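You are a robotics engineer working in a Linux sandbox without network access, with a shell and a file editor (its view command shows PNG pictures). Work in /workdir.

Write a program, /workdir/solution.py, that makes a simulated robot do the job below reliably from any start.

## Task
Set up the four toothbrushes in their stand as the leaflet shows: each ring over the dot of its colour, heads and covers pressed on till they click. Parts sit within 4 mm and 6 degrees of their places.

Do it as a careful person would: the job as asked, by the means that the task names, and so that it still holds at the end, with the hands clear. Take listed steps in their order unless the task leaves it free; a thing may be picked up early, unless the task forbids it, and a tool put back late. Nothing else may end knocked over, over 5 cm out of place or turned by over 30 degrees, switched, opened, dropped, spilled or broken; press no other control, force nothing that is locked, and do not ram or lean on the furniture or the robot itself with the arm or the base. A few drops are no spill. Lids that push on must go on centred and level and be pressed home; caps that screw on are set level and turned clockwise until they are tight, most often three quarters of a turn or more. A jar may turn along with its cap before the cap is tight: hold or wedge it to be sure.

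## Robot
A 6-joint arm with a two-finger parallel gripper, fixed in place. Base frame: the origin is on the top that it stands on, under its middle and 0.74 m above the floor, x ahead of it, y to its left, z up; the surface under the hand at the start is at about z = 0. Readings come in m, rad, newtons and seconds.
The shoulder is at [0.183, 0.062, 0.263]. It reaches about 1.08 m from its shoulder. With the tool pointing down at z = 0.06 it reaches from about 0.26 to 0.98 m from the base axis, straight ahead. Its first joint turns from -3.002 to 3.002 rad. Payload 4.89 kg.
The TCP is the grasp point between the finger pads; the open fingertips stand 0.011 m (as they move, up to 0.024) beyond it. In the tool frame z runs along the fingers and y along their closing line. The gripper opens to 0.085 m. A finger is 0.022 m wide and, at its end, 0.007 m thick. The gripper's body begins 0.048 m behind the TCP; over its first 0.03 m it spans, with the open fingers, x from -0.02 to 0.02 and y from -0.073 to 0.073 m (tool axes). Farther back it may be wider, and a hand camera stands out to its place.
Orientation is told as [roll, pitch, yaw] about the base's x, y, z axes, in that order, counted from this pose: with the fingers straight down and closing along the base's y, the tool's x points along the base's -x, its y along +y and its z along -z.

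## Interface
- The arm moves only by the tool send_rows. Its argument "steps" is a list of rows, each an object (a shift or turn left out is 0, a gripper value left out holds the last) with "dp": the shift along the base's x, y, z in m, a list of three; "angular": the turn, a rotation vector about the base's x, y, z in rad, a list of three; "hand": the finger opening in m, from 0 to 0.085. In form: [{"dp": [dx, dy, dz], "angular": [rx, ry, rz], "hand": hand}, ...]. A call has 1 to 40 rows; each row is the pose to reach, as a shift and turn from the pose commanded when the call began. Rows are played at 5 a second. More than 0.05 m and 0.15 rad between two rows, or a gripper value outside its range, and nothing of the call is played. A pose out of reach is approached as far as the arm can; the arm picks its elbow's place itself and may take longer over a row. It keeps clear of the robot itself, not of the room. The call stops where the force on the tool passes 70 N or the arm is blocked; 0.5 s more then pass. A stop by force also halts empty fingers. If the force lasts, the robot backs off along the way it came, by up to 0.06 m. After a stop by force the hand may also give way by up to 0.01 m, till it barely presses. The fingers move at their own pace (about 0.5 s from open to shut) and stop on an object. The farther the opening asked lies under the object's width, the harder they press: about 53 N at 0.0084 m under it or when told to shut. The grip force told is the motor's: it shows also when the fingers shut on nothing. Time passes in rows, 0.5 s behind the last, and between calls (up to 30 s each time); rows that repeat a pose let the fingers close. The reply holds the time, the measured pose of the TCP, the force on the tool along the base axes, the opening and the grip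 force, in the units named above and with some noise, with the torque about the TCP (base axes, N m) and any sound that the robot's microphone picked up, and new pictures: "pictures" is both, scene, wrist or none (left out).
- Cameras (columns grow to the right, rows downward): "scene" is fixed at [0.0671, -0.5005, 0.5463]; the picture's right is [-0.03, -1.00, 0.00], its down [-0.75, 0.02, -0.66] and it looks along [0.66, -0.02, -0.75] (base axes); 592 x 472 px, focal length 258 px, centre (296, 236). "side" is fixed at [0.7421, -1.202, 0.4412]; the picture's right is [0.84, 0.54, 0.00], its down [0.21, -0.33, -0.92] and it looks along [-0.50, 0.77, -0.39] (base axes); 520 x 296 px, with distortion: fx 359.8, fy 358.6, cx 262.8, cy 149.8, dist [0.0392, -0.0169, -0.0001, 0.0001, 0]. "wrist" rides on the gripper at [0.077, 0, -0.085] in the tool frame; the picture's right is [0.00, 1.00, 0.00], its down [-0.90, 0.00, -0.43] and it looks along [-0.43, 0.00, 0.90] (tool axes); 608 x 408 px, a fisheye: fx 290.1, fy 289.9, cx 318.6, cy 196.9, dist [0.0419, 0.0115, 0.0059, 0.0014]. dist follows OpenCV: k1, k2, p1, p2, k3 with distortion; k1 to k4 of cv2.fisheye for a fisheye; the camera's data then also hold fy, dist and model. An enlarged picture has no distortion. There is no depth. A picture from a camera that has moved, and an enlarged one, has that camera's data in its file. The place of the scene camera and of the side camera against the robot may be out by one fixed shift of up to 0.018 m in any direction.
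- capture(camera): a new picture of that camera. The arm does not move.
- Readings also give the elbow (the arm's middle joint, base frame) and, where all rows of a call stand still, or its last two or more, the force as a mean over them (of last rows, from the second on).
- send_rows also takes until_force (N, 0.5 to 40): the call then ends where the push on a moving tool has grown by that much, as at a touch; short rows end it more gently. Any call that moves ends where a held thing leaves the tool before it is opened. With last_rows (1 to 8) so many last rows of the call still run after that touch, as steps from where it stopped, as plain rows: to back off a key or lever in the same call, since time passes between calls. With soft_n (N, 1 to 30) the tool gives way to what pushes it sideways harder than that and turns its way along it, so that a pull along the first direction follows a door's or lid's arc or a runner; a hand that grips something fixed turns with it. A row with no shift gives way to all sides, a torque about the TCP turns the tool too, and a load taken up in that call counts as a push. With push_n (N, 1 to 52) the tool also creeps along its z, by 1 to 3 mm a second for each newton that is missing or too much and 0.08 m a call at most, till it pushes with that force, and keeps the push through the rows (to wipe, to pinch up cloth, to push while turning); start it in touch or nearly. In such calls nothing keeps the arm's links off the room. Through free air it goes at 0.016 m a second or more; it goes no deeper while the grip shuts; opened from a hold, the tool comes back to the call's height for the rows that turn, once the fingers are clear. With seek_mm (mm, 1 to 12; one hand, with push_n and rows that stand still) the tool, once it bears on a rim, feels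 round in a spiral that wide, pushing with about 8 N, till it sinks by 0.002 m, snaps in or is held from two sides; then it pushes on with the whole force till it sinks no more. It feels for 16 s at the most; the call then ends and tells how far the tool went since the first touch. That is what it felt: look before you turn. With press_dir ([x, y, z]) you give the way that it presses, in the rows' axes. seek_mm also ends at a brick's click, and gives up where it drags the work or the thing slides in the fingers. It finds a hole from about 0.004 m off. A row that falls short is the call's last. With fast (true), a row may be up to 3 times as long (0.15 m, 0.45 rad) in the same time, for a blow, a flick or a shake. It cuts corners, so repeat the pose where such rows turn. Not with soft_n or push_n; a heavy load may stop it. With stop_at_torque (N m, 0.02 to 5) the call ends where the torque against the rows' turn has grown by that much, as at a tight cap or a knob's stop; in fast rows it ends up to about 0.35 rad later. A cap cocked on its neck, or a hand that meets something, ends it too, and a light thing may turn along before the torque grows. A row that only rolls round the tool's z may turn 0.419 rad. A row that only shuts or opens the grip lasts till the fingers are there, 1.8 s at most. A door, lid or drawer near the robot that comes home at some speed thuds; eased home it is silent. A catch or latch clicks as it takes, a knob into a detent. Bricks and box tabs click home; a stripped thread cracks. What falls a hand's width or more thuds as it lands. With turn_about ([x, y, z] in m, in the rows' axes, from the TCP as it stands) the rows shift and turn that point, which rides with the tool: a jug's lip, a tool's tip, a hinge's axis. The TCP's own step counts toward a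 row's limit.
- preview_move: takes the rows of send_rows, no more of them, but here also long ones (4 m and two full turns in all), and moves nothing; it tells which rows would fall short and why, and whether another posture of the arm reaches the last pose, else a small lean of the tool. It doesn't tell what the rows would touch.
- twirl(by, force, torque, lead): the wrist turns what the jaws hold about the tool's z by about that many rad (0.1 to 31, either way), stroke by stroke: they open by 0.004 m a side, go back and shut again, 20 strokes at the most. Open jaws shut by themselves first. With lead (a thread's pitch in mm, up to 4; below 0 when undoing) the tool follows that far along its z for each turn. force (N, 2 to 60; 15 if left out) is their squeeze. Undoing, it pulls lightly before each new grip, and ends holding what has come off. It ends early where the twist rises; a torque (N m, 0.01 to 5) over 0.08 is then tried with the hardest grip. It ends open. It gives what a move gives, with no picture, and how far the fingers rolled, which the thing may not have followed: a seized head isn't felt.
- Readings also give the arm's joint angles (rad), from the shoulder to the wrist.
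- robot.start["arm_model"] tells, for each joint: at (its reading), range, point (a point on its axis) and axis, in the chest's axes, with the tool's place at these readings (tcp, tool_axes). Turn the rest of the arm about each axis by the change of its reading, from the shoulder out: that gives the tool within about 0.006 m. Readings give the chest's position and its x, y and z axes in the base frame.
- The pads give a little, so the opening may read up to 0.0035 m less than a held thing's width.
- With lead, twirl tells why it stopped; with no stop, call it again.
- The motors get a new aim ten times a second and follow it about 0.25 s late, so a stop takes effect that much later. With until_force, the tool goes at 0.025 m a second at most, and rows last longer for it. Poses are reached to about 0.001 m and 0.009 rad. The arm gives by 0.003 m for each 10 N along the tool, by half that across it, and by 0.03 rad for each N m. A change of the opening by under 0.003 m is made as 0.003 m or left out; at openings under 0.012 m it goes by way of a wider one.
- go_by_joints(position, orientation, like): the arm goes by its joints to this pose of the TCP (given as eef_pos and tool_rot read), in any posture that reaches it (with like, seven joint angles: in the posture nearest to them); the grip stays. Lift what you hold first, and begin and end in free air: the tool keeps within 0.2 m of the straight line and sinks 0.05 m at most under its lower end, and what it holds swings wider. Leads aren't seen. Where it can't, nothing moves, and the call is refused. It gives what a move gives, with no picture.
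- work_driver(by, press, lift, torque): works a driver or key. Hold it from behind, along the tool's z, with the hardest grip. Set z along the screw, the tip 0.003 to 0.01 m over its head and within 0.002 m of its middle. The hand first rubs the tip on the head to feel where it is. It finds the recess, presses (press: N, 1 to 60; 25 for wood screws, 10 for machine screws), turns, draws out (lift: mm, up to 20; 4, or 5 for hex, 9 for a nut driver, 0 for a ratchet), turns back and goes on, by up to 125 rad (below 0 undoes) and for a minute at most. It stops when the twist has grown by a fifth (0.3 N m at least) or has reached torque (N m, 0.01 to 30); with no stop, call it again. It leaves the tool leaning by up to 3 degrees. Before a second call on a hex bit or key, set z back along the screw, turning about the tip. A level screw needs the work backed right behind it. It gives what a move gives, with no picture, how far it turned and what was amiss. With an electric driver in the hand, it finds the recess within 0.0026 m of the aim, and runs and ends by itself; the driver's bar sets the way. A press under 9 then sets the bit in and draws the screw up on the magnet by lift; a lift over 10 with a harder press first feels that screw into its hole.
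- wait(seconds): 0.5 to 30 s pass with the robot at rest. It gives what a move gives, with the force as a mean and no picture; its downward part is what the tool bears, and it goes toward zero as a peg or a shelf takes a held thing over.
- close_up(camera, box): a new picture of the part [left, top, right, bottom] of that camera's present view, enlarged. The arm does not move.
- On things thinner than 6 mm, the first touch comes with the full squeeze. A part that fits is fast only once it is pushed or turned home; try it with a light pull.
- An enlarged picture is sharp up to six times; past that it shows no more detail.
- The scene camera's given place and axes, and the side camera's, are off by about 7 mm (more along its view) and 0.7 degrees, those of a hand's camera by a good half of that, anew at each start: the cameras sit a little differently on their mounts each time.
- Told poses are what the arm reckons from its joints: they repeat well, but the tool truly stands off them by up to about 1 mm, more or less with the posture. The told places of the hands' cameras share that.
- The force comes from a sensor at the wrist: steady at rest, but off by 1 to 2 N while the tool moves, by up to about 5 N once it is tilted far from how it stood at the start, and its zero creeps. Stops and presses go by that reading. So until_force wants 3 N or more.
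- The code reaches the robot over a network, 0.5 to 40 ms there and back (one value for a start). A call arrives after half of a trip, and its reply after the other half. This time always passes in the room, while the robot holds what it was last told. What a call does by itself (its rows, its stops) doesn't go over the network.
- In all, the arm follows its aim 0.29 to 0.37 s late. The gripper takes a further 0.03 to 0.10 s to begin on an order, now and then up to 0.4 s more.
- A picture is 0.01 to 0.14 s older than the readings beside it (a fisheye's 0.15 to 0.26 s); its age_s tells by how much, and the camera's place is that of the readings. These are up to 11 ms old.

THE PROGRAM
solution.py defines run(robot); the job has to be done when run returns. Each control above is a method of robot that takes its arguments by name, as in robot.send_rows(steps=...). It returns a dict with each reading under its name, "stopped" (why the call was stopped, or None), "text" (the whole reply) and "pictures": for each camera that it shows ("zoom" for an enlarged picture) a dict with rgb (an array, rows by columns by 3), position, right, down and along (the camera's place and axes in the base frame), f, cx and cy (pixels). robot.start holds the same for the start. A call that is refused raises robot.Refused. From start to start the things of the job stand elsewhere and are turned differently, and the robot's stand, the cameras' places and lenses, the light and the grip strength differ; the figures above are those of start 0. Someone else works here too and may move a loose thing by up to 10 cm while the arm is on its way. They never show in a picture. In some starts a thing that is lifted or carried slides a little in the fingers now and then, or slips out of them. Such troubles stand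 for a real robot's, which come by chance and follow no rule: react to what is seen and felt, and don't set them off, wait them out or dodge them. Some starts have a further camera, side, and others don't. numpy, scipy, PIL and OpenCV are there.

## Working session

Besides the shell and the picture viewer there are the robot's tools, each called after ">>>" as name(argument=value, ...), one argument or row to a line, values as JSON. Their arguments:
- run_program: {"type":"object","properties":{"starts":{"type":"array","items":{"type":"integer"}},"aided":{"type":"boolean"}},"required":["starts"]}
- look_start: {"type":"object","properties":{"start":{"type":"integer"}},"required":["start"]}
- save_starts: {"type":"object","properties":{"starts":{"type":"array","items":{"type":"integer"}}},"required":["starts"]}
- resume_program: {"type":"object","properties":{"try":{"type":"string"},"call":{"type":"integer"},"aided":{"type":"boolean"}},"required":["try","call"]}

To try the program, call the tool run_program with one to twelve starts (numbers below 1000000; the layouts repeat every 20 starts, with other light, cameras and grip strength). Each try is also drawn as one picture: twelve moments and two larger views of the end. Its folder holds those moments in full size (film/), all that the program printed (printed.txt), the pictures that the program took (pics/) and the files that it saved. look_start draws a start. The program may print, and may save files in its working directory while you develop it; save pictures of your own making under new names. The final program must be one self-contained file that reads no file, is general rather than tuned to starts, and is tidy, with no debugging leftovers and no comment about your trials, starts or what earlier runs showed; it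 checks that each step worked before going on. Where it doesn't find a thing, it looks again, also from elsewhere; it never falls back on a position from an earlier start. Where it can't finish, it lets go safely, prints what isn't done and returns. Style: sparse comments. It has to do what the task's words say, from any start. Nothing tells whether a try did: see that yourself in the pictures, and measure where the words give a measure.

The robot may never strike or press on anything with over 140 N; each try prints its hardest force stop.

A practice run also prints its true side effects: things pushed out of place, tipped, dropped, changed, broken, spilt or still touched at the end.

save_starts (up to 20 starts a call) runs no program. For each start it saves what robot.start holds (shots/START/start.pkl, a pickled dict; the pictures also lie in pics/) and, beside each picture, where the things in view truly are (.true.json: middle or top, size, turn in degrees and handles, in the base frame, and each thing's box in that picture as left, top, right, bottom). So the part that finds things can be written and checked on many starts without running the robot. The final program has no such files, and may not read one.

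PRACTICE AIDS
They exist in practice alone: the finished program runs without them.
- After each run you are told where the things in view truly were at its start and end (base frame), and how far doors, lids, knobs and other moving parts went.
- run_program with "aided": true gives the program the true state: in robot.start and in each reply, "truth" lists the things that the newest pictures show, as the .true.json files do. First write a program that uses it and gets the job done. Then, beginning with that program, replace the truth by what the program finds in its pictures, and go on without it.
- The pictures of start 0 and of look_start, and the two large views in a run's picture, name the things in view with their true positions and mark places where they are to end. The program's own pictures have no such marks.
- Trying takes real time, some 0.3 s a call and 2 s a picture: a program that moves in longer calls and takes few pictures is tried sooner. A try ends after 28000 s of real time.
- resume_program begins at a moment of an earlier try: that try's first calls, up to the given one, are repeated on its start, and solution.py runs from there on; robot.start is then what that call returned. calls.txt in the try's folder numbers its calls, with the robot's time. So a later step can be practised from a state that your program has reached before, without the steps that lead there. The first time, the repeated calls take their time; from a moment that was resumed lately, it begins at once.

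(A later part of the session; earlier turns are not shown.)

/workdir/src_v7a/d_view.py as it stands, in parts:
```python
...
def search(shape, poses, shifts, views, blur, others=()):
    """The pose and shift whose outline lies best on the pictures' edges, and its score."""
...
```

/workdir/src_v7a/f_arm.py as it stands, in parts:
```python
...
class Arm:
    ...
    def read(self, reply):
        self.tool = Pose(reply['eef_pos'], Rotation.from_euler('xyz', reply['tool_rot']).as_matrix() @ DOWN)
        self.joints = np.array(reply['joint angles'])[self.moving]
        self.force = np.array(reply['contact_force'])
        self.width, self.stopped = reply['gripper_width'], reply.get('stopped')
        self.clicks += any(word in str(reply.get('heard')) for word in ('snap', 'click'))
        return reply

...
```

```bash
cd /workdir && grep -n "LET GO\|orangering" runs/055_start18/trace.txt | head -40; n=$(grep -n "> drag" runs/055_start18/trace.txt | head -1 | cut -d: -f1); sed -n "$((n-60)),$((n+150))p" runs/055_start18/trace.txt | grep -v "rows\|picture" | cut -c1-170
```

```text
68: 23     > candidates orangering ['', ''] [ 394.5 -741.4    0. ]
295: 95   > install orangering 3
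296: 95    > fit_on orangering 3
297: 95     > pick orangering
298: 95      > plan_grip orangering
302: 97      > confirm orangering
303: 97       > locate orangering
307: 98      > grasp orangering
311:101     > put orangering 3
313:102      > carry orangering 3
314:102       > best_turn orangering
316:102       LET GO ring row 28 [ 424.  -544.   200.2]
322:103    > recover orangering 3 test drop
372:117    > fit_on orangering 3
373:117     > tamp orangering 3
374:117      > best_turn orangering
379:120     > search_for orangering 3
381:121      > examine orangering 3
382:121       > locate_twice orangering
383:121        > locate orangering 0.5000
388:123        > locate orangering -1.2000
404:131      > candidates orangering ['', ''] [ 423.4 -538.7    0. ] False
408:131      > examine orangering
409:131       > locate_twice orangering
410:131        > locate orangering 0.5000
417:134        > locate orangering -1.2000
427:138      > examine orangering
428:138       > locate_twice orangering
429:138        > locate orangering 0.5000
436:141        > locate orangering -1.2000
446:145      > candidates orangering ['', ''] [ 423.4 -538.7    0. ] True
450:145      > examine orangering
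451:145       > locate_lying orangering
461:149     > stand_up orangering
462:149      > plan_rescue orangering
466:149    > recover orangering 3 there is no way to take hold of it
467:149     > make_room orangering
468:149      > hindrance orangering
469:149       > plan_rescue orangering
471:149      > drag orangering
134         fit ring [ 399.  -597.6   -0. ] yaw -0.0 tilt 0.0 share 0.21 | err [ 0.   0.4 -4.9] yaw -41.0 (tilt 90)
134         fit ring [ 397.  -599.6    5. ] yaw -3.4 tilt 31.2 share 0.42 | err [ 0.  -0.8 -0.5] yaw -44.4 (tilt 90)
134         = False
134        > locate orangering -1.2000
137         fit ring [ 396.9 -602.8   -0. ] yaw 0.0 tilt 0.0 share 0.24 | err [-2.1 -4.8 -4.9] yaw -41.0 (tilt 90)
137         fit ring [ 399.  -601.2    5.1] yaw 4.1 tilt 30.8 share 0.25 | err [-1.4 -1.6 -0.3] yaw -36.9 (tilt 90)
137         = False
137        = False
138       = False
138      > examine orangering
138       > locate_twice orangering
138        > locate orangering 0.5000
141         fit ring [ 398.9 -597.7   -0. ] yaw -0.0 tilt 0.0 share 0.23 | err [-0.1  0.3 -4.9] yaw -41.0 (tilt 90)
141         fit ring [ 397.  -599.3    4.4] yaw -2.9 tilt 27.5 share 0.41 | err [-0.3 -0.4 -0.9] yaw -43.9 (tilt 90)
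141         = False
141        > locate orangering -1.2000
144         fit ring [ 398.  -605.4    0. ] yaw -0.0 tilt 0.0 share 0.22 | err [-1.  -7.4 -4.8] yaw -41.0 (tilt 90)
144         fit ring [ 399.2 -600.9    5.1] yaw 4.2 tilt 30.1 share 0.32 | err [-1.3 -1.5 -0.3] yaw -36.8 (tilt 90)
144         = False
144        = False
145       = False
145      > candidates orangering ['', ''] [ 423.4 -538.7    0. ] True
145       fit ring [ 402.1 -596.3    7.4] yaw -139.9 tilt 88.7 share 0.63 | err [-0.1 -1.  -1.5] yaw 179.1 (tilt 90)
145       fit ring [ 402.1 -596.3    7.4] yaw -139.9 tilt 88.7 share 0.63 | err [-0.1 -1.  -1.5] yaw 179.1 (tilt 90)
145       = ['[ 402.1 -596.3    7.4] yaw -139.9 tilt 88.7', '[ 402.1 -596.3    7.4] yaw -139.9 tilt 88.7']
145      > examine orangering
145       > locate_lying orangering
149        fit ring [ 401.7 -596.3    8. ] yaw -138.6 tilt 88.5 share 0.54 | err [-0.4 -1.1 -0.9] yaw -179.6 (tilt 90)
149        fit ring [ 396.  -601.3    8. ] yaw 41.7 tilt 89.5 share 0.56 | err [ 0.2 -0.6 -1. ] yaw 0.7 (tilt 90)
149        fit ring [ 396.  -601.3    8. ] yaw 41.6 tilt 89.5 share 0.56 | err [ 0.2 -0.6 -1. ] yaw 0.6 (tilt 90)
149        = True
149       = True
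149     > stand_up orangering
149      > plan_rescue orangering
149       ! HemmedIn('there is no way to take hold of it')
149      ! HemmedIn('there is no way to take hold of it')
149     ! HemmedIn('there is no way to take hold of it')
149    > recover orangering 3 there is no way to take hold of it
149     > make_room orangering
149      > hindrance orangering
149       > plan_rescue orangering
149        ! HemmedIn('there is no way to take hold of it')
149      > drag orangering
149       > plan_drag orangering
149        = (<<run_path>.Pose object at 0x7f3d1edf9eb0>, array([ 0., -0., -0.]), array([ 0., -0.,  0.]))
155       NEW orange marker ring [ 408. -607.   10.] 126.0 82
156     > review
159      > fit_slab <<run_path>.Shape object at 0x7f3d21762a50> 
159       fit stand [ 334.6 -543.9   -0.5] yaw -81.4 tilt 0.0 share 0.88 | err [-0.4 -0.9 -0.5] yaw -0.4 (tilt 0)
159       fit stand [ 334.6 -543.9   -0.5] yaw -81.4 tilt 0.0 share 0.88 | err [-0.4 -0.9 -0.5] yaw -0.4 (tilt 0)
159       = [ 334.6 -543.9   -0.5] yaw -81.4 tilt 0.0
161      > fit_slab <<run_path>.Shape object at 0x7f3d217af4d0> 
161       fit tray [ 335. -741.    0.] yaw -0.2 tilt 0.0 share 0.52 
161       fit tray [ 335. -741.    0.] yaw -0.3 tilt 0.0 share 0.52 
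161       fit tray [ 334.6 -847.     0. ] yaw -0.2 tilt 0.0 share 0.20 
161       = [ 335. -741.    0.] yaw -0.3 tilt 0.0
163      > fit_slab <<run_path>.Shape object at 0x7f3d217af4d0> 
163       fit tray [ 335.  -160.6   -0. ] yaw 0.1 tilt 0.0 share 0.45 
163       fit tray [ 333.5 -160.1   -0. ] yaw -0.9 tilt 0.0 share 0.38 
163       fit tray [ 332.8 -258.9   -0. ] yaw -1.7 tilt 0.0 share 0.16 
163       = [ 335.  -160.6   -0. ] yaw 0.1 tilt 0.0
163      > find_rings
167       > candidates bluering ['', ''] [ 394.5 -741.4    0. ]
167        fit ring [ 356.9 -684.8    4.4] yaw -0.0 tilt 0.0 share 0.87 | err [-0.1  0.2  0.5] yaw 106.0 (tilt 0)
167        fit ring [ 356.9 -684.8    4.4] yaw -0.0 tilt 0.0 share 0.87 | err [-0.1  0.2  0.5] yaw 106.0 (tilt 0)
167        = ['[ 356.9 -684.8    4.4] yaw -0.0 tilt 0.0', '[ 356.9 -684.8    4.4] yaw -0.0 tilt 0.0']
167       > candidates pinkring ['', ''] [ 394.5 -741.4    0. ]
167        fit ring [ 372.7 -830.6    4.4] yaw -0.0 tilt 0.0 share 0.90 | err [-0.3  0.4  0.5] yaw -0.0 (tilt 0)
167        fit ring [ 372.7 -830.6    4.4] yaw -0.0 tilt 0.0 share 0.90 | err [-0.3  0.4  0.5] yaw -0.0 (tilt 0)
167        fit ring [ 308.1 -586.    -0. ] yaw -0.0 tilt 0.0 share 0.10 | err [-64.9  65.   -3.9] yaw -0.0 (tilt 0)
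167        = ['[ 372.7 -830.6    4.4] yaw -0.0 tilt 0.0', '[ 372.7 -830.6    4.4] yaw -0.0 tilt 0.0']
167       > candidates greenring ['', ''] [ 394.5 -741.4    0. ]
167        fit ring [ 373.  -650.7    4.4] yaw 0.0 tilt 0.0 share 0.84 | err [-0.   0.3  0.5] yaw 0.0 (tilt 0)
167        fit ring [ 373.  -650.7    4.4] yaw 0.0 tilt 0.0 share 0.84 | err [-0.   0.3  0.5] yaw 0.0 (tilt 0)
167        = ['[ 373.  -650.7    4.4] yaw 0.0 tilt 0.0', '[ 373.  -650.7    4.4] yaw 0.0 tilt 0.0']
167       > candidates orangering ['', ''] [ 394.5 -741.4    0. ]
167        fit ring [ 408.7 -604.    -0. ] yaw 0.0 tilt 0.0 share 0.27 | err [ 1.8  2.  -4.9] yaw -46.0 (tilt 90)
167        fit ring [ 408.7 -604.    -0. ] yaw 0.0 tilt 0.0 share 0.27 | err [ 1.8  2.  -4.9] yaw -46.0 (tilt 90)
167        = ['[ 408.7 -604.    -0. ] yaw 0.0 tilt 0.0', '[ 408.7 -604.    -0. ] yaw 0.0 tilt 0.0']
167     > check_handle 3 1.7213
167      > locate handle 1.7213
169       fit handle [ 424.1 -529.5    7.5] yaw -80.4 tilt 0.1 share 0.70 | err [-0.  -0.5 -1. ] yaw -0.4 (tilt 0)
169       button -79.9 err 0.1
169       = True
169    > fit_on orangering 3
169     > pick orangering
169      > plan_grip orangering
169       = grip [ 0.   0.  25.6] [75.  0.  0.]
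171      > confirm orangering
171       > locate orangering
172        fit ring [ 406.7 -604.9   -0. ] yaw 0.0 tilt 0.0 share 0.21 | err [-0.3  1.1 -4.9] yaw -46.0 (tilt 90)
172        fit ring [ 405.5 -606.6    5.3] yaw -4.1 tilt 32.0 share 0.29 | err [ 0.4  0.5 -0.2] yaw -50.1 (tilt 90)
172        = False
172       > locate orangering 2.3070
175        fit ring [ 409.5 -610.7   -0. ] yaw -0.0 tilt 0.0 share 0.21 | err [ 2.5 -4.7 -4.9] yaw -46.0 (tilt 90)
175        fit ring [ 405.1 -605.9    5. ] yaw 3.4 tilt 30.8 share 0.22 | err [ 0.1 -0.7 -0.5] yaw -42.6 (tilt 90)
175        = False
175       ! Trouble('it is not where it was')
175      ! Trouble('it is not where it was')
175     ! Trouble('it is not where it was')
175    > recover orangering 3 it is not where it was
176     > review
179      > fit_slab <<run_path>.Shape object at 0x7f3d21762a50> 
179       fit stand [ 334.8 -543.9   -0.5] yaw -81.4 tilt 0.0 share 0.88 | err [-0.2 -0.9 -0.5] yaw -0.4 (tilt 0)
179       fit stand [ 334.8 -543.9   -0.5] yaw -81.4 tilt 0.0 share 0.88 | err [-0.2 -0.9 -0.5] yaw -0.4 (tilt 0)
179       = [ 334.8 -543.9   -0.5] yaw -81.4 tilt 0.0
181      > fit_slab <<run_path>.Shape object at 0x7f3d217af4d0> 
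181       fit tray [ 334.8 -741.     0. ] yaw -0.2 tilt 0.0 share 0.57 
181       fit tray [ 334.8 -741.    -0. ] yaw -0.2 tilt 0.0 share 0.57 
181       fit tray [ 334.7 -841.4    0. ] yaw -0.0 tilt 0.0 share 0.20 
181       = [ 334.8 -741.     0. ] yaw -0.2 tilt 0.0
183      > fit_slab <<run_path>.Shape object at 0x7f3d217af4d0> 
183       fit tray [ 335.1 -160.3   -0. ] yaw 0.1 tilt 0.0 share 0.49 
183       fit tray [ 335.1 -160.3   -0. ] yaw 0.1 tilt 0.0 share 0.49 
183       fit tray [ 335.1 -258.7   -0. ] yaw -0.2 tilt 0.0 share 0.22 
183       = [ 335.1 -160.3   -0. ] yaw 0.1 tilt 0.0
183      > find_rings
187       > candidates bluering ['', ''] [ 394.5 -741.4    0. ]
187        fit ring [ 356.8 -684.9    4.4] yaw -0.0 tilt 0.0 share 0.86 | err [-0.2  0.1  0.5] yaw 106.0 (tilt 0)
187        fit ring [ 356.8 -684.9    4.4] yaw -0.0 tilt 0.0 share 0.86 | err [-0.2  0.1  0.5] yaw 106.0 (tilt 0)
187        = ['[ 356.8 -684.9    4.4] yaw -0.0 tilt 0.0', '[ 356.8 -684.9    4.4] yaw -0.0 tilt 0.0']
187       > candidates pinkring ['', ''] [ 394.5 -741.4    0. ]
187        fit ring [ 372.6 -830.6    4.4] yaw -0.0 tilt 0.0 share 0.90 | err [-0.4  0.4  0.5] yaw -0.0 (tilt 0)
187        fit ring [ 372.6 -830.6    4.4] yaw -0.0 tilt 0.0 share 0.90 | err [-0.4  0.4  0.5] yaw -0.0 (tilt 0)
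187        fit ring [ 307.9 -586.3    0. ] yaw 0.0 tilt 0.0 share 0.11 | err [-65.1  64.7  -3.8] yaw 0.0 (tilt 0)
187        = ['[ 372.6 -830.6    4.4] yaw -0.0 tilt 0.0', '[ 372.6 -830.6    4.4] yaw -0.0 tilt 0.0']
187       > candidates greenring ['', ''] [ 394.5 -741.4    0. ]
187        fit ring [ 372.9 -650.9    4.4] yaw 0.0 tilt 0.0 share 0.88 | err [-0.1  0.1  0.5] yaw 0.0 (tilt 0)
187        fit ring [ 372.9 -650.9    4.4] yaw 0.0 tilt 0.0 share 0.88 | err [-0.1  0.1  0.5] yaw 0.0 (tilt 0)
187        = ['[ 372.9 -650.9    4.4] yaw 0.0 tilt 0.0', '[ 372.9 -650.9    4.4] yaw 0.0 tilt 0.0']
187       > candidates orangering ['', ''] [ 394.5 -741.4    0. ]
187        fit ring [ 408.3 -604.4    0. ] yaw 0.0 tilt 0.0 share 0.28 | err [ 1.3  1.6 -4.8] yaw -46.0 (tilt 90)
187        fit ring [ 408.3 -604.4    0. ] yaw 0.0 tilt 0.0 share 0.28 | err [ 1.3  1.6 -4.8] yaw -46.0 (tilt 90)
187        = ['[ 408.3 -604.4    0. ] yaw 0.0 tilt 0.0', '[ 408.3 -604.4    0. ] yaw 0.0 tilt 0.0']
187     > check_handle 3 1.7213
187      > locate handle 1.7213
189       fit handle [ 424.3 -529.6    7.5] yaw -79.8 tilt 0.1 share 0.64 | err [ 0.2 -0.6 -1. ] yaw 0.2 (tilt 0)
189       button -80.6 err -0.6
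189       = True
189    > fit_on orangering 3
189     > pick orangering
189      > plan_grip orangering
189       = grip [ 0.   0.  25.6] [75.  0.  0.]
191      > confirm orangering
191       > locate orangering
192        fit ring [ 406.4 -605.1   -0. ] yaw 0.0 tilt 0.0 share 0.21 | err [-0.6  0.9 -4.9] yaw -46.0 (tilt 90)
192        fit ring [ 404.4 -607.6    4.4] yaw -2.7 tilt 27.3 share 0.37 | err [-0.9 -0.8 -0.9] yaw -48.7 (tilt 90)
192        = False
192       > locate orangering 2.3060
```

```bash
cd /workdir && python3 - <<'E'
import glob,re
sh=[]
for f in glob.glob('runs/0[3-5]*_start*/trace.txt'):
    L=open(f).read().split('\n')
    for i,l in enumerate(L):
        if '> candidates' in l and 'ring' in l and not l.rstrip().endswith(('True','False')):
            best=0;t=None
            for m in L[i+1:i+12]:
                if 'fit ring' not in m: break
                s=float(re.search(r'share ([\d.]+)',m).group(1))
                if s>best: best=s;t=m
            sh.append((best,f,t))
sh.sort(key=lambda x:x[0])
print(len(sh))
seen=set()
for s in sh:
    if s[0]<0.62 and (s[1],round(s[0],1)) not in seen:
        seen.add((s[1],round(s[0],1))); print(s[0],s[1][5:-10],(s[2] or '').strip()[10:150])
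E
grep -n "LET GO\|NEW\|> drag\|> plan_grip bluering\|! \|> make_room" runs/055_start11/trace.txt | cut -c1-150 | head -70
```

```text
1299
0 033_start1 
0 050_start6 
0 050_start5 
0 050_start3 
0.05 050_start5 fit ring [ 356.3 -735.2    4.4] yaw -0.0 tilt 0.0 share 0.05 | err [-13.7   2.8   0.6] yaw -0.0 (tilt 0)
0.11 050_start6 fit ring [ 354.8 -808.3    4.4] yaw 0.0 tilt 0.0 share 0.11 | err [-0.2 -7.3  0.5] yaw -47.0 (tilt 0)
0.23 032_start1  fit ring [ 236.1 -761.2    4.4] yaw 0.0 tilt 0.0 share 0.23 | err [ 0.1 -5.2  0.5] yaw 84.0 (tilt 0)
0.25 033_start1  fit ring [ 337.8 -780.5    0. ] yaw 0.0 tilt 0.0 share 0.25 | err [-1.2  0.5  0.2] yaw -162.0 (tilt 0)
0.25 050_start6 fit ring [ 357.6 -805.2    4.4] yaw -0.0 tilt 0.0 share 0.25 | err [ 2.6 -4.2  0.6] yaw -47.0 (tilt 0)
0.26 055_start18  fit ring [ 408.5 -604.2    0. ] yaw 0.0 tilt 0.0 share 0.26 | err [ 1.5  1.8 -4.8] yaw -46.0 (tilt 90)
0.26 032_start1  fit ring [ 235.2 -760.4    4.4] yaw -0.0 tilt 0.0 share 0.26 | err [-0.8 -4.4  0.5] yaw 84.0 (tilt 0)
0.31 050_start6 fit ring [ 356.3 -801.5    4.4] yaw 0.0 tilt 0.0 share 0.31 | err [ 1.3 -0.5  0.6] yaw -47.0 (tilt 0)
0.36 050_start6 fit ring [ 357.4 -801.3    4.4] yaw -0.0 tilt 0.0 share 0.36 | err [ 2.4 -0.3  0.5] yaw -47.0 (tilt 0)
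0.38 054_start2  fit ring [ 346.5 -692.2    4.4] yaw 0.0 tilt 0.0 share 0.38 | err [ 1.5 -4.2  0.5] yaw 2.0 (tilt 0)
0.39 050_start5 fit ring [ 448.1 -859.3   -0. ] yaw 0.0 tilt 0.0 share 0.39 | err [0.1 2.7 0.1] yaw -147.0 (tilt 0)
0.4 032_start1  fit ring [ 235.2 -756.4    4.4] yaw 0.0 tilt 0.0 share 0.40 | err [-0.8 -0.4  0.5] yaw 84.0 (tilt 0)
0.41 050_start3 fit ring [ 387.2 -842.1    4.4] yaw 0.0 tilt 0.0 share 0.41 | err [1.2 1.9 0.5] yaw -8.0 (tilt 0)
0.45 033_start1  fit ring [ 271.5 -750.     4.4] yaw 0.0 tilt 0.0 share 0.45 | err [-1.5 -0.   0.5] yaw 0.0 (tilt 0)
0.45 050_start6 fit ring [ 374.9 -930.6    4.4] yaw 0.0 tilt 0.0 share 0.45 | err [ 1.9 -0.6  0.5] yaw 0.0 (tilt 0)
0.45 050_start5 fit ring [ 370.4 -916.     4.4] yaw 0.0 tilt 0.0 share 0.45 | err [1.4 2.  0.5] yaw 0.0 (tilt 0)
0.47 050_start3 fit ring [ 461.3 -804.2   -0. ] yaw -0.0 tilt 0.0 share 0.47 | err [0.3 0.8 0.1] yaw 75.0 (tilt 0)
0.48 055_start11  fit ring [ 281.1 -680.9    4.4] yaw 0.0 tilt 0.0 share 0.48 | err [0.1 0.1 0.6] yaw -132.0 (tilt 0)
0.5 052_start9  ring [ 448.8 -739.1   -0. ] yaw -0.0 tilt 0.0 share 0.50 | err [-2.2  0.9  0.1] yaw 129.0 (tilt 0)
0.5 048_start9  ring [ 455.3 -783.9    0. ] yaw -0.0 tilt 0.0 share 0.50 | err [-1.7  1.1  0.2] yaw -104.0 (tilt 0)
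0.5 052_start7 fit ring [ 353.4 -868.5    4.4] yaw 0.0 tilt 0.0 share 0.50 | err [-0.6  0.5  0.5] yaw 138.0 (tilt 0)
0.5 042_start53 t ring [ 324.9 -749.6    4.4] yaw -0.0 tilt 0.0 share 0.50 | err [1.9 0.4 0.5] yaw -0.0 (tilt 0)
0.5 050_start9 fit ring [ 448.9 -739.5    0. ] yaw -0.0 tilt 0.0 share 0.50 | err [-2.1  0.5  0.2] yaw 129.0 (tilt 0)
0.51 052_start5  ring [ 370.3 -916.2    4.4] yaw 0.0 tilt 0.0 share 0.51 | err [1.3 1.8 0.5] yaw 0.0 (tilt 0)
0.51 050_start4 fit ring [ 397.8 -760.     4.4] yaw -0.0 tilt 0.0 share 0.51 | err [-0.2 -0.   0.5] yaw -8.0 (tilt 0)
0.52 032_start15  fit ring [ 353.3 -739.4    4.4] yaw 0.0 tilt 0.0 share 0.52 | err [-0.7  0.6 -3.5] yaw 30.0 (tilt 23)
0.52 048_start5  ring [ 370.3 -916.3    4.4] yaw 0.0 tilt 0.0 share 0.52 | err [1.3 1.7 0.5] yaw 0.0 (tilt 0)
0.53 030_start35 t ring [ 351.8 -743.2    4.4] yaw -0.0 tilt 0.0 share 0.53 | err [-0.2 -0.2  0.6] yaw 39.0 (tilt 0)
0.53 044_start208 t ring [ 457.3 -797.5   -0. ] yaw -0.0 tilt 0.0 share 0.53 | err [0.3 0.5 0.1] yaw -69.0 (tilt 0)
0.53 032_start1  fit ring [ 272.3 -929.1    4.4] yaw -0.0 tilt 0.0 share 0.53 | err [-0.7  0.9  0.5] yaw -0.0 (tilt 0)
0.54 030_start38 t ring [ 464.6 -723.3   -0. ] yaw 0.0 tilt 0.0 share 0.54 | err [0.6 2.7 0.1] yaw 22.0 (tilt 0)
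0.54 049_start295 t ring [ 352.1 -742.9    4.4] yaw 0.0 tilt 0.0 share 0.54 | err [-0.9  0.1  0.6] yaw 39.0 (tilt 0)
0.55 033_start1  fit ring [ 272.7 -929.3    4.4] yaw -0.0 tilt 0.0 share 0.55 | err [-0.3  0.7  0.5] yaw -0.0 (tilt 0)
0.55 052_start5 fit ring [ 445.5 -754.7    0. ] yaw 0.0 tilt 0.0 share 0.55 | err [-2.5  1.3  0.2] yaw 92.0 (tilt 0)
0.55 052_start9 it ring [ 376.  -880.6    4.4] yaw 0.0 tilt 0.0 share 0.55 | err [ 3.  -0.6  0.5] yaw 0.0 (tilt 0)
0.55 041_start41  ring [ 243.6 -784.7    4.4] yaw 0.0 tilt 0.0 share 0.55 | err [0.6 0.3 0.6] yaw 92.0 (tilt 0)
0.55 030_start38 t ring [ 374.5 -828.1    4.4] yaw -0.0 tilt 0.0 share 0.55 | err [1.5 1.9 0.5] yaw -0.0 (tilt 0)
0.55 050_start9  ring [ 449.2 -739.7    0. ] yaw 0.0 tilt 0.0 share 0.55 | err [-1.8  0.3  0.2] yaw 129.0 (tilt 0)
0.55 049_start295 t ring [ 359.3 -824.7    0. ] yaw -0.0 tilt 0.0 share 0.55 | err [ 0.3 -0.7  0.2] yaw 107.0 (tilt 0)
0.55 032_start1  fit ring [ 337.5 -780.5   -0. ] yaw -0.0 tilt 0.0 share 0.55 | err [-1.5  0.5  0.1] yaw -162.0 (tilt 0)
0.56 050_start6 fit ring [ 452.2 -832.8   -0. ] yaw 0.0 tilt 0.0 share 0.56 | err [1.2 0.2 0.1] yaw 93.0 (tilt 0)
0.56 055_start11  fit ring [ 285.9 -672.3    4.4] yaw 0.0 tilt 0.0 share 0.56 | err [-0.1  0.7  0.5] yaw -132.0 (tilt 0)
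0.56 050_start5  ring [ 446.8 -754.4   -0. ] yaw -0.0 tilt 0.0 share 0.56 | err [-1.2  1.6  0.1] yaw 92.0 (tilt 0)
0.56 048_start9  ring [ 373.1 -880.6    4.4] yaw -0.0 tilt 0.0 share 0.56 | err [ 0.1 -0.6  0.5] yaw -0.0 (tilt 0)
0.56 052_start7 fit ring [ 372.6 -929.5    4.4] yaw -0.0 tilt 0.0 share 0.56 | err [-0.4  0.5  0.5] yaw -0.0 (tilt 0)
0.57 042_start56 t ring [ 427.1 -804.9    0. ] yaw -0.0 tilt 0.0 share 0.57 | err [2.1 1.1 0.2] yaw 172.0 (tilt 0)
0.57 044_start208 fit ring [ 374.2 -880.     4.4] yaw 0.0 tilt 0.0 share 0.57 | err [1.2 0.  0.5] yaw 0.0 (tilt 0)
0.57 041_start116  ring [ 425.3 -806.3    0. ] yaw -0.0 tilt 0.0 share 0.57 | err [-0.7 -0.3  0.2] yaw 172.0 (tilt 0)
0.57 054_start10 t ring [ 396.7 -755.3    4.4] yaw -0.0 tilt 0.0 share 0.57 | err [ 0.7 -0.3  0.6] yaw -73.0 (tilt 0)
0.57 048_start5  ring [ 446.6 -754.4   -0. ] yaw -0.0 tilt 0.0 share 0.57 | err [-1.4  1.6  0.1] yaw 92.0 (tilt 0)
0.58 048_start1  ring [ 337.6 -780.5   -0. ] yaw 0.0 tilt 0.0 share 0.58 | err [-1.4  0.5  0.1] yaw -162.0 (tilt 0)
0.58 050_start1 fit ring [ 337.5 -780.7   -0. ] yaw 0.0 tilt 0.0 share 0.58 | err [-1.5  0.3  0.1] yaw -162.0 (tilt 0)
0.58 052_start14 fit ring [ 455.2 -835.9   -0. ] yaw 0.0 tilt 0.0 share 0.58 | err [-0.8 -0.9  0.1] yaw -147.0 (tilt 0)
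0.61 044_start213 t ring [ 301.  -837.9    4.4] yaw -0.0 tilt 0.0 share 0.61 | err [-0.  -0.9  0.5] yaw -34.0 (tilt 0)
345:106      > plan_grip bluering
362:112       LET GO ring row 34 [ 247.6 -581.5  200.8]
363:113       NEW blue marker ring [ 282. -676.    8.] -128.0 0
365:113       ! Dropped('test drop')
366:113      ! Dropped('test drop')
367:113     ! Dropped('test drop')
465:147      > plan_grip bluering
466:147       ! HemmedIn('there is no way to take hold of it')
467:147      ! HemmedIn('there is no way to take hold of it')
468:147     ! HemmedIn('there is no way to take hold of it')
470:147     > make_room bluering
471:147      > drag bluering
479:153       NEW blue marker ring [ 285. -673.    8.] -129.0 0
542:172      > plan_grip bluering
543:172       ! HemmedIn('there is no way to take hold of it')
544:172      ! HemmedIn('there is no way to take hold of it')
545:172     ! HemmedIn('there is no way to take hold of it')
547:172     > make_room bluering
548:172      > drag bluering
618:197      > plan_grip bluering
619:197       ! HemmedIn('there is no way to take hold of it')
620:197      ! HemmedIn('there is no way to take hold of it')
621:197     ! HemmedIn('there is no way to take hold of it')
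623:197     > make_room bluering
624:197      > drag bluering
681:216      > plan_grip bluering
682:216       ! HemmedIn('there is no way to take hold of it')
683:216      ! HemmedIn('there is no way to take hold of it')
684:216     ! HemmedIn('there is no way to take hold of it')
686:216     > make_room bluering
687:216      > drag bluering
696:223     NEW blue marker ring [ 287. -669.    8.] -130.0 0
758:241      > plan_grip bluering
759:241       ! HemmedIn('there is no way to take hold of it')
760:241      ! HemmedIn('there is no way to take hold of it')
761:241     ! HemmedIn('there is no way to take hold of it')
763:241     > make_room bluering
764:241      > drag bluering
821:260      > plan_grip bluering
822:260       ! HemmedIn('there is no way to take hold of it')
823:260      ! HemmedIn('there is no way to take hold of it')
824:260     ! HemmedIn('there is no way to take hold of it')
826:260     > make_room bluering
827:260      > drag bluering
897:285      > plan_grip bluering
898:285       ! HemmedIn('there is no way to take hold of it')
899:285      ! HemmedIn('there is no way to take hold of it')
900:285     ! HemmedIn('there is no way to take hold of it')
902:285     > make_room bluering
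903:285      > drag bluering
960:304      > plan_grip bluering
961:304       ! HemmedIn('there is no way to take hold of it')
962:304      ! HemmedIn('there is no way to take hold of it')
963:304     ! HemmedIn('there is no way to take hold of it')
965:304     > make_room bluering
966:304      > drag bluering
1023:323      > plan_grip bluering
1024:323       ! HemmedIn('there is no way to take hold of it')
1025:323      ! HemmedIn('there is no way to take hold of it')
1026:323     ! HemmedIn('there is no way to take hold of it')
1028:323     > make_room bluering
1029:323      > drag bluering
1037:329       NEW blue marker ring [ 281. -681.    8.] -138.0 0
1088:342      > plan_grip bluering
1089:342       ! HemmedIn('there is no way to take hold of it')
1090:342      ! HemmedIn('there is no way to take hold of it')
1091:342     ! HemmedIn('there is no way to take hold of it')
1093:342     > make_room bluering
1094:342      > drag bluering
1096:342        ! Trouble('there is no way to get at it')
```

```bash
cd /workdir && sed -n 455,482p runs/055_start11/trace.txt | cut -c1-170; sed -n 540,560p runs/055_start11/trace.txt | cut -c1-170; grep -n "fit tray\|fit stand" runs/055_start11/trace.txt | tail -6 | cut -c1-150; cat plan.py | head -60; cat d2.py | head -40
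```

```text
145         fit ring [ 281.6 -676.3    4.4] yaw -0.0 tilt 0.0 share 0.84 | err [-0.4 -0.3  0.5] yaw -142.0 (tilt 0)
145         = True
145        > locate bluering -1.2000
146         . 16 rows [ 278.5 -667.5  135. ] F [-0.1  0.1  0.8] w 85.1  
147         picture 45
147         fit ring [ 281.3 -675.8    4.4] yaw -0.0 tilt 0.0 share 0.82 | err [-0.7  0.2  0.5] yaw -142.0 (tilt 0)
147         = True
147        = True
147       = True
147     > pick bluering
147      > plan_grip bluering
147       ! HemmedIn('there is no way to take hold of it')
147      ! HemmedIn('there is no way to take hold of it')
147     ! HemmedIn('there is no way to take hold of it')
147    > recover bluering 0 there is no way to take hold of it
147     > make_room bluering
147      > drag bluering
147       > plan_drag bluering
147        = (<<run_path>.Pose object at 0x7fb62c93b410>, array([0., 0., 0.]), array([0., 0., 0.]))
148       . 3 rows [ 278.2 -666.8  231.2] F [-0.2  0.1  0.4] w 85.1  
149       . 20 rows [ 281.4 -676.1  236.4] F [0.3 0.4 0.3] w 0.0  
150       . 4 rows [ 281.1 -676.1   96.8] F [1.  0.5 0.8] w 0.0  
151       . 11 rows [ 281.2 -675.8   45.2] F [ 0.4  1.3 -0.1] w 0.0  
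152       . 9 rows [ 281.1 -675.7   36.7] F [-0.3  1.5  4.2] w 0.0  
153       NEW blue marker ring [ 285. -673.    8.] -129.0 0
153       . 4 rows [ 285.3 -672.6   36.7] F [-0.7 -0.2  2.1] w 0.0  
154     . 6 rows [ 285.1 -671.9  241.3] F [0.4 0.4 0.1] w 0.0  
154     > review
172       = True
172     > pick bluering
172      > plan_grip bluering
172       ! HemmedIn('there is no way to take hold of it')
172      ! HemmedIn('there is no way to take hold of it')
172     ! HemmedIn('there is no way to take hold of it')
172    > recover bluering 0 there is no way to take hold of it
172     > make_room bluering
172      > drag bluering
172       > plan_drag bluering
172        = (<<run_path>.Pose object at 0x7fb62c9b66f0>, array([-0., -0.,  0.]), array([-0., -0.,  0.]))
173       . 3 rows [ 282.1 -665.2  231.3] F [-0.9  0.  -0.1] w 85.1  
174       . 13 rows [ 284.3 -674.2  236.2] F [0.  0.5 0. ] w 0.0  
175       . 4 rows [ 284.6 -673.5   97. ] F [ 0.3  0.3 -0.2] w 0.0  
176       . 11 rows [ 285.1 -673.4   45.2] F [ 0.4 -0.2  0.6] w 0.0  
177       . 9 rows [ 285.3 -673.9   38.2] F [0.3 0.9 4.2] w 0.0  
178       . 4 rows [ 280.5 -675.5   36.6] F [0.5 0.7 4.7] w 0.0  
179     . 6 rows [ 280.3 -674.9  241. ] F [ 0.2 -0.2 -0.3] w 0.0  
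179     > review
180      . 23 rows [ 371.3 -568.   254.3] F [ 0.5  0.3 -1.3] w 85.1  
181      picture 54
1529:487       fit tray [ 329.9 -789.6   -0. ] yaw -7.7 tilt 0.0 share 0.56 
1530:487       fit tray [ 329.9 -789.6   -0. ] yaw -7.7 tilt 0.0 share 0.56 
1531:487       fit tray [ 316.6 -888.3   -0. ] yaw -7.6 tilt 0.0 share 0.28 
1536:489       fit tray [ 334.9 -210.4   -0. ] yaw -0.1 tilt 0.0 share 0.54 
1537:489       fit tray [ 334.9 -210.4   -0. ] yaw -0.2 tilt 0.0 share 0.54 
1538:489       fit tray [ 334.4 -308.    -0. ] yaw -0.4 tilt 0.0 share 0.21 
from dev import *
import json,sys,time
class Fake:
    def __init__(s,n): s.start=pickle.load(open(f'/workdir/shots/{n}/start.pkl','rb'))
    def preview_move(s,steps): return {'text':'ok'}
def job_of(n):
    j=Job(Fake(n)); T={}
    for cam in ('scene','wrist','side'):
        try:
            for t in json.load(open(f'/workdir/shots/{n}/pics/000_{cam}.true.json'))['things']: T[(t['name'],*t['centre'])]=t
        except FileNotFoundError: pass
    T=list(T.values()); get=lambda k:[t for t in T if k in t['name']]
    st=get('stand')[0]; j.stand=upright(np.array(st['centre'])*(1,1,0),(st['yaw']-90)*DEG)
    j.dots={c:tint(np.array(v)) for c,v in COLOURS.items()}
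    trays=[]
    for k,x in (('handle',0.038),('head',-0.038)):
        f=upright(np.mean([t['centre'] for t in get(k)],0)*(1,1,0),(get(k)[0]['yaw']-90)*DEG); trays.append(f.shifted(f.R[:,0]*x))
    j.furnish(*trays)
    for r in j.parts[-4:]:
        p=np.array(get(r.colour)[0]['centre']); r.pose,r.lost=upright([*p[:2],j.floor(p)],j.trays[0].yaw),False
    return j
if __name__=='__main__':
  for n in map(int,sys.argv[1:]) if sys.argv[1:] else range(20):
    j=job_of(n); out=[]
    for name in KINDS:
        for place,colour in enumerate(j.dots):
            free=[p for p in j.parts if p.name==name and p.place is None and p.colour in (None,colour)]
            part=min(free,key=lambda p:np.linalg.norm(p.pose.p-j.stand.p)); goal=j.home(part,place)
            try:
                g=j.plan_grip(part,goal); a=tool_angles(g.R)/DEG
                s='%s%d:%d/%d/%d r%.0f'%(name[0].upper() if name=='handle' else name[0],place,round(a[0]),round(a[1]),round(g.inverse()(Z*(part.kind.low+part.kind.high)/2)[0]*1000),min(99,j.room([part.pose@g],part,part.pose)[0]*1000))
                j.held,j.in_hand=part,g.inverse()
                if not part.kind.faced: goal=goal.spun(j.best_turn(part,goal))
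                s+=',%.0f'%min(99,j.room([goal@g],part,goal)[0]*1000)
            except Trouble as e: s='%s%d:FAIL(%s)'%(name,place,str(e)[:12])
            out.append(s); j.held=None; part.pose,part.place=j.home(part,place),place
    print(n,' '.join(out))
from mc2 import *
def one(a):
    lay,d=a; rng=np.random.default_rng(lay); j,part,place=setup(lay,'head',rng); r=part.shape.radius
    for _ in range(99):
        mid=j.stand((rng.choice([-1,1])*d,rng.uniform(-0.1,0.1),0)); mid[2]=0; part.pose=upright(mid,j.stand.yaw+np.pi/2+np.pi*rng.integers(2)+rng.normal(0,0.15))@laid(part.shape)
        if gap(j,part,part.pose)>0: break
    log='%d %s '%(lay,(j.stand.inverse()(mid)*1000).round()[:2]); t=time.time()
    for it in range(4):
        try: j.plan_rescue(part); return log+' OK %.0fs'%(time.time()-t)
        except HemmedIn: pass
        try: tool,stroke,way=j.plan_drag(part)
        except Trouble as e: return log+str(e)
        ax=part.pose.R[:,2]; part.bumps.append(tool); log+=' d(%.0f,%.0f)'%(way@ax*1000,np.linalg.norm(np.cross(way,ax))*1000); part.pose=part.pose.shifted(way@ax*ax*(1,1,0))
    return log+' STUCK'
if __name__=='__main__':
    with Pool(2) as p:
        for r in p.imap(one,[(l,d) for l,d in zip((2,0,1,3,8,10,4,5,6,7,2,9),(0.072,0.05,0.06,0.07,0.08,0.05,0.06,0.07,0.08,0.055,0.06,0.075))]): print(r,flush=True)
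```

```bash
cd /workdir && cat src/b_geom.py src/f_arm.py; cat mc2.py
```

```text
# ---------------------------------------------------------------- geometry

def unit(v):
    return v / np.maximum(np.linalg.norm(v, axis=-1, keepdims=True), 1e-12)


def wrap(angle):
    return (angle + np.pi) % (2 * np.pi) - np.pi


def turn(vector):
    return cv2.Rodrigues(np.asarray(vector, float))[0]


def turn_of(matrix):
    return Rotation.from_matrix(matrix).as_rotvec()


def tool_axes(yaw, lean=0.0, roll=0.0):
    return turn(Z * yaw) @ turn(Y * lean) @ turn(X * roll) @ DOWN


def tool_angles(axes):
    return Rotation.from_matrix(axes @ DOWN).as_euler('ZYX')


class Pose:
    """A rigid placement. A part's origin is its foot, z its axis and x its face."""

    def __init__(self, p=(0, 0, 0), R=np.eye(3)):
        self.p, self.R = np.array(p, float), R

    def __call__(self, points):
        return np.asarray(points) @ self.R.T + self.p

    def __matmul__(self, other):
        return Pose(self(other.p), self.R @ other.R)

    def inverse(self):
        return Pose(-self.R.T @ self.p, self.R.T)

    def shifted(self, by):
        return Pose(self.p + by, self.R)

    def spun(self, angle):
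        return Pose(self.p, self.R @ turn(Z * angle))

    def at(self, height):
        return self.p + self.R[:, 2] * height

    def swung(self, pivot, vector):
        R = turn(vector)
        return Pose(pivot + R @ (self.p - pivot), R @ self.R)

    @property
    def yaw(self):
        return np.arctan2(self.R[1, 0], self.R[0, 0])

    @property
    def heading(self):
        """The direction in which z leans."""
        return np.arctan2(self.R[1, 2], self.R[0, 2])

    @property
    def tilt(self):
        return np.arccos(np.clip(self.R[2, 2], -1, 1))


def upright(point, yaw=0.0):
    return Pose(point, turn(Z * yaw))


def apart(a, b):
    """How far two poses differ, a turn counting as the way of a point 3 cm out."""
    return np.linalg.norm(a.p - b.p) + 0.03 * np.linalg.norm(turn_of(a.R @ b.R.T))


def lattice(reach, step, axes=(X, Y)):
    ticks = np.arange(-np.floor(reach / step), np.floor(reach / step) + 1) * step
    return np.array(list(itertools.product(ticks, repeat=len(axes)))) @ np.array(axes)


def combine(*shifts):
    """Every sum of one shift from each list."""
    return sum(np.array(column) for column in zip(*itertools.product(*shifts)))


# ---------------------------------------------------------------- the arm

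class Trouble(Exception):
    """A step did not work."""


class Dropped(Trouble):
    """The held part left the fingers."""


class HemmedIn(Trouble):
    """The hand has no room to take the part where it is."""


class Missing(Trouble):
    """A search of the whole top did not find the part."""


class Arm:
    SHIFT_STEP, TURN_STEP = MM, 0.5 * DEG

    def __init__(self, robot):
        self.robot = robot
        start, model = robot.start, robot.start['arm_model']
        self.moving = [i for i, axis in enumerate(model['axis']) if np.any(axis)]
        chest = Pose(start['chest position'], np.array(start['chest axes']).T)
        self.rest = np.array(model['at'])[self.moving]
        self.limits = np.array(model['range'])[self.moving].T
        self.pivots = chest(np.array(model['point'])[self.moving])
        self.axes = unit(np.array(model['axis'])[self.moving]) @ chest.R.T
        self.rest_tool = chest @ Pose(model['tcp'], np.array(model['tool_axes']).T)
        self.mount, self.opening, self.clicks = np.zeros(6), min(start['gripper_width'], 0.085), 0
        self.read(start)
        self.aim, self.misses = self.tool, []
        self.eye = View(start['pictures']['wrist'])
        self.eye_in_tool = self.tool.inverse() @ self.eye.told

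    def read(self, reply):
        self.tool = Pose(reply['eef_pos'], Rotation.from_euler('xyz', reply['tool_rot']).as_matrix() @ DOWN)
        self.joints = np.array(reply['joint angles'])[self.moving]
        self.force = np.array(reply['contact_force'])
        self.width, self.stopped = reply['gripper_width'], reply.get('stopped')
        self.clicks += any(word in str(reply.get('heard')) for word in ('snap', 'click'))
        return reply

    def chain(self, joints):
        """The tool's pose, its Jacobian and the joints' places at these joint angles."""
        R, p, pivots, axes = np.eye(3), np.zeros(3), [], []
        for pivot, axis, angle in zip(self.pivots, self.axes, joints - self.rest):
            pivots.append(R @ pivot + p)
            axes.append(R @ axis)
            R = R @ turn(axis * angle)
            p = pivots[-1] - R @ pivot
        tool, pivots, axes = Pose(p, R) @ self.rest_tool, np.array(pivots), np.array(axes)
        return tool, np.hstack([np.cross(axes, tool.p - pivots), axes]).T, pivots

    def solve(self, goal):
        """The joint angles for a pose, or None where the arm cannot comfortably take it."""
        bearing = np.arctan2(*(goal.p - self.pivots[0])[1::-1])
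        joints = np.array([bearing - 0.2, 0.3, 1.5, 1.8, np.pi / 2, 0.0])
        joints[5] = joints[0] - tool_angles(goal.R)[0]
        low, high = self.limits[0] + 0.06, self.limits[1] - 0.06
        low[2], high[2] = low[2] + 0.22, high[2] - 0.035
        low[4], high[4] = 15 * DEG, 140 * DEG  # bent farther, the wrist brings the hand against the arm
        for _ in range(25):
            tool, jacobian, _ = self.chain(joints)
            error = np.r_[goal.p - tool.p, turn_of(goal.R @ tool.R.T)]
            if np.abs(error).max() < 5e-4:
                joints[5] = wrap(joints[5])
                return joints if low[5] < joints[5] < high[5] else None
            step = np.linalg.solve(jacobian.T @ jacobian + 1e-5 * np.eye(6), jacobian.T @ error)
            joints = joints + step / max(1.0, 2 * np.abs(step).max())
            joints[:5] = np.clip(joints[:5], low[:5], high[:5])
        return None

    def easy_yaw(self, point):
        """The yaw that leaves the last joint in the middle of its range there."""
        return np.arctan2(*(point - self.pivots[0])[1::-1]) - 0.2

    def within_reach(self, point):
        return 0.2 < np.linalg.norm((point - self.pivots[0])[:2]) < 1.05

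    def reaches(self, *poses):
        """Whether the arm can take all the poses; near its own base the robot is asked about the last."""
        if any(self.solve(pose) is None or any(apart(pose, miss) < 0.02 for miss in self.misses) for pose in poses):
            return False
        goal = poses[-1]
        if np.linalg.norm((goal.p - self.pivots[0])[:2]) > 0.33:
            return True
        return 'fall short' not in self.robot.preview_move(steps=[self.row(pose) for pose in poses[-2:]])['text']

    def row(self, pose):
        return {'dp': (pose.p - self.aim.p).tolist(), 'angular': turn_of(pose.R @ self.aim.R.T).tolist()}

    def send(self, poses, **options):
        """Plays the poses as rows. Returns the reply."""
        while True:
            rows = [{**self.row(pose), 'hand': self.opening} for pose in poses[:40]]
            count = next((i for i, row in enumerate(rows) if np.linalg.norm(row['angular']) > 2.8), len(rows))
            try:
                reply = self.read(self.robot.send_rows(steps=rows[:count], **options))
            except self.robot.Refused as refusal:
                raise Trouble('the arm refused a move') from refusal
            self.aim, poses = poses[count - 1], poses[count:]
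            if reply['stopped'] or (poses and np.linalg.norm(self.aim.p - self.tool.p) > 0.01):
                self.aim, poses = self.tool, []
            if 'left the tool' in (reply['stopped'] or ''):
                raise Dropped('it slipped out of the fingers')
            if not poses:
                return reply

    def follow(self, corners, step=0.04, hold=2, **options):
        """Goes through the poses by straight lines; tells whether it got to the last."""
        poses, last = [], self.aim
        for corner in corners:
            twist = turn_of(corner.R @ last.R.T)
            count = int(max(np.linalg.norm(corner.p - last.p) / step, np.linalg.norm(twist) / 0.14)) + 1
            poses += [Pose(last.p + (corner.p - last.p) * t, turn(twist * t) @ last.R)
                      for t in np.arange(1, count + 1) / count]
            last = corner
        reply = self.send(poses + [last] * hold, **options)
        self.aim = self.tool
        return not reply['stopped'] and np.linalg.norm(self.tool.p - last.p) < 4 * MM

    def unwind(self, point, height=0.47):
        """Where straight lines get nowhere: rises, and goes by the joints into its usual posture over the point."""
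        self.follow([self.tool.shifted(Z * max(0.0, height - self.tool.p[2]))])
        yaw = self.easy_yaw(point)
        goal, like = Pose([*point[:2], height], tool_axes(yaw)), np.zeros(7)
        if self.tool.p[2] > height - 0.05 and self.solve(goal) is not None:
            like[self.moving] = self.solve(goal)
            with suppress(self.robot.Refused):
                self.read(self.robot.go_by_joints(position=goal.p.tolist(), orientation=[0, 0, yaw],
                                                  like=like.tolist()))
            self.aim = self.tool

    def settle(self, goal, lever):
        """Puts the point `lever` of the tool exactly in place. The arm moves in whole steps of
        shift and turn, so a slight tilt makes up what lies between two shifts."""
        for gain in (1, 0.75, 0.75):
            twist = turn_of(goal.R @ self.tool.R.T)
            turns = np.vstack([np.zeros(3), np.round(twist / self.TURN_STEP) + lattice(1, 1)]) * self.TURN_STEP
            left = goal(lever) - self.tool(lever) - np.cross(turns, self.tool.R @ lever)
            shifts = np.round(left / self.SHIFT_STEP) * self.SHIFT_STEP
            cost = np.linalg.norm(np.hstack([(left - shifts)[:, :2], 0.012 * (turns - twist)]), axis=1)
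            best = cost.argmin()
            if cost[0] < cost[best] + 0.1 * MM and not shifts[0, :2].any() and abs(shifts[0, 2]) < 1.5 * MM:
                return
            self.shift(gain * shifts[best], gain * turns[best])

    def shift(self, by, twist=np.zeros(3)):
        return self.send([Pose(self.aim.p + by, turn(twist) @ self.aim.R)] * 2)

    def grip(self, opening):
        self.opening = opening
        self.send([self.aim] * 3)

    def picture(self, points=None):
        """A wrist picture, enlarged round the points if any are given."""
        if points is None:
            picture = self.robot.capture(camera='wrist')['pictures']['wrist']
        else:
            self.eye.told = self.tool @ self.eye_in_tool
            pixels = self.eye.remount(self.mount).project(points)
            half = np.clip(np.ptp(pixels, axis=0).max() / 2 + 6, 34, 200)
            middle = np.clip((pixels.min(0) + pixels.max(0)) / 2, half, self.eye.size - half)
            box = [int(v) for v in (*(middle - half), *(middle + half))]
            picture = self.robot.close_up(camera='wrist', box=box)['pictures']['zoom']
        return View(picture, self.mount, self.tool, self.width)
# offline Monte Carlo of the rescue planners for heads, covers and handles, with make_room
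from plan import *
import collections,re
from multiprocessing import Pool
from mc import LEAF
class Stop(Exception): pass
def setup(lay,name,rng):
    j=job_of(lay); order=np.argsort(-np.linalg.norm(j.stand(HOLES)-j.trays[0].p,axis=1)); k=rng.integers(4)
    if lay in LEAF:
        g=LEAF[lay]; pose=upright((g[0]*MM,g[1]*MM,0),g[2]*DEG); j.fixtures[:1]=[Block(pose@upright(-0.45*X),(0.3,0.7),0.01,0.295),Block(pose@BOARD@upright(-0.07*X),(0.07,0.212),MM,0.275)]
    for n in STEPS[:STEPS.index(name)+1]:
        for place in order[:k if n==name else 4]:
            p=j.choose(n,place); p.pose,p.place,p.fast=j.home(p,place),place,p.kind.clicks
    return j,j.choose(name,order[k]),order[k]
def gap(j,part,pose):
    axis=np.linspace(pose.p,pose.at(min(part.shape.length,0.112)),24)
    return min([w.beside(axis).min() for w in j.blocks(part) if w.top>j.floor(pose.at(0.03))+MM])-part.shape.radius
def parked(j,part,tool,stands):
    top=tool.shifted(0.2*Z); js=j.arm.solve(top)
    if js is None: top=tool; js=j.arm.solve(tool)
    j.arm.tool=j.arm.aim=top; j.arm.joints=js; j.held,j.in_hand=part,tool.inverse()@part.pose; goals=[]
    def tr(g): goals.append(g); raise Stop
    j.travel=tr; j.go_up=lambda:None
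    try: j.park(stands)
    except Stop: pass
    finally: j.held=None
    part.pose=goals[0].shifted(-0.2*Z)@j.in_hand
    if stands: part.pose=upright(part.pose.p*(1,1,0),part.pose.yaw)
def trial(a):
    lay,name,kind,seed=a; rng=np.random.default_rng(seed); j,part,place=setup(lay,name,rng); r=part.shape.radius
    tray=j.trays[name!='handle']; part.margin=MARGIN*MM
    for _ in range(9999):
        if kind=='stand': mid=j.stand((rng.choice([-1,1])*(0.039+r+rng.uniform(0,0.01)),rng.uniform(-0.12,0.12),0)); yaw=j.stand.yaw+np.pi/2+np.pi*rng.integers(2)+rng.normal(0,0.15)
        elif kind=='tray': mid=tray((rng.uniform(-0.07,0.07),rng.uniform(-0.12,0.12),0)); yaw=rng.uniform(0,7)
        elif kind=='pegs': mid=tray((0.038+rng.choice([-1,1])*(r+0.003),rng.uniform(-0.09,0.09),0)); yaw=tray.yaw+np.pi/2+np.pi*rng.integers(2)+rng.normal(0,0.03)
        mid=mid*(1,1,0); mid[2]=j.floor(mid); part.pose=upright(mid,yaw)@laid(part.shape)
        if gap(j,part,part.pose)>-0.001 and j.is_open(part.middle): break
    else: return (name,kind),'skip',a
    log=''; where=(part.middle[:2]*1000).round()
    for it in range(8):
        try:
            try: tool,stands=j.plan_rescue(part)
            except HemmedIn:
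                if other:=j.hindrance(part):
                    log+='m'; parked(j,other,other.pose@j.plan_grip(other,other.pose),True); continue
                tool,stroke,_=j.plan_drag(part); part.bumps.append(tool); log+='d'
                ax=part.pose.R[:,2]; move=(stroke@ax*ax+stroke)/2
                for s in range(10):
                    new=part.pose.shifted(move/10)
                    if gap(j,part,new)<-0.0015: break
                    part.pose=new
                continue
            parked(j,part,tool,stands); log+='S' if stands else 'l'
            if stands:
                j.plan_grip(part,j.home(part,place))
                for o in j.parts:
                    if o.place is None and o is not part and o.pose.p[2]==0 and o.name!='ring': j.plan_grip(o,j.home(o,place))
                return (name,kind),log,a,where
        except Trouble as e: return (name,kind),log+'NO:'+str(e),a,where
    return (name,kind),log+'STUCK',a,where
MARGIN=float(__import__('os').environ.get('M',0.5))
if __name__=='__main__':
    n=int(sys.argv[1]); kinds=[tuple(k.split(':')) for k in sys.argv[2].split(',')]
    with Pool(2) as p: r=p.map(trial,[(list(LEAF)[i%12],*k,i) for k in kinds for i in range(n)],1)
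    for k in kinds: print(k,dict(collections.Counter(x[1] for x in r if x[0]==k)))
    for x in r:
        if re.search('NO|STUCK',x[1]): print(x)
```

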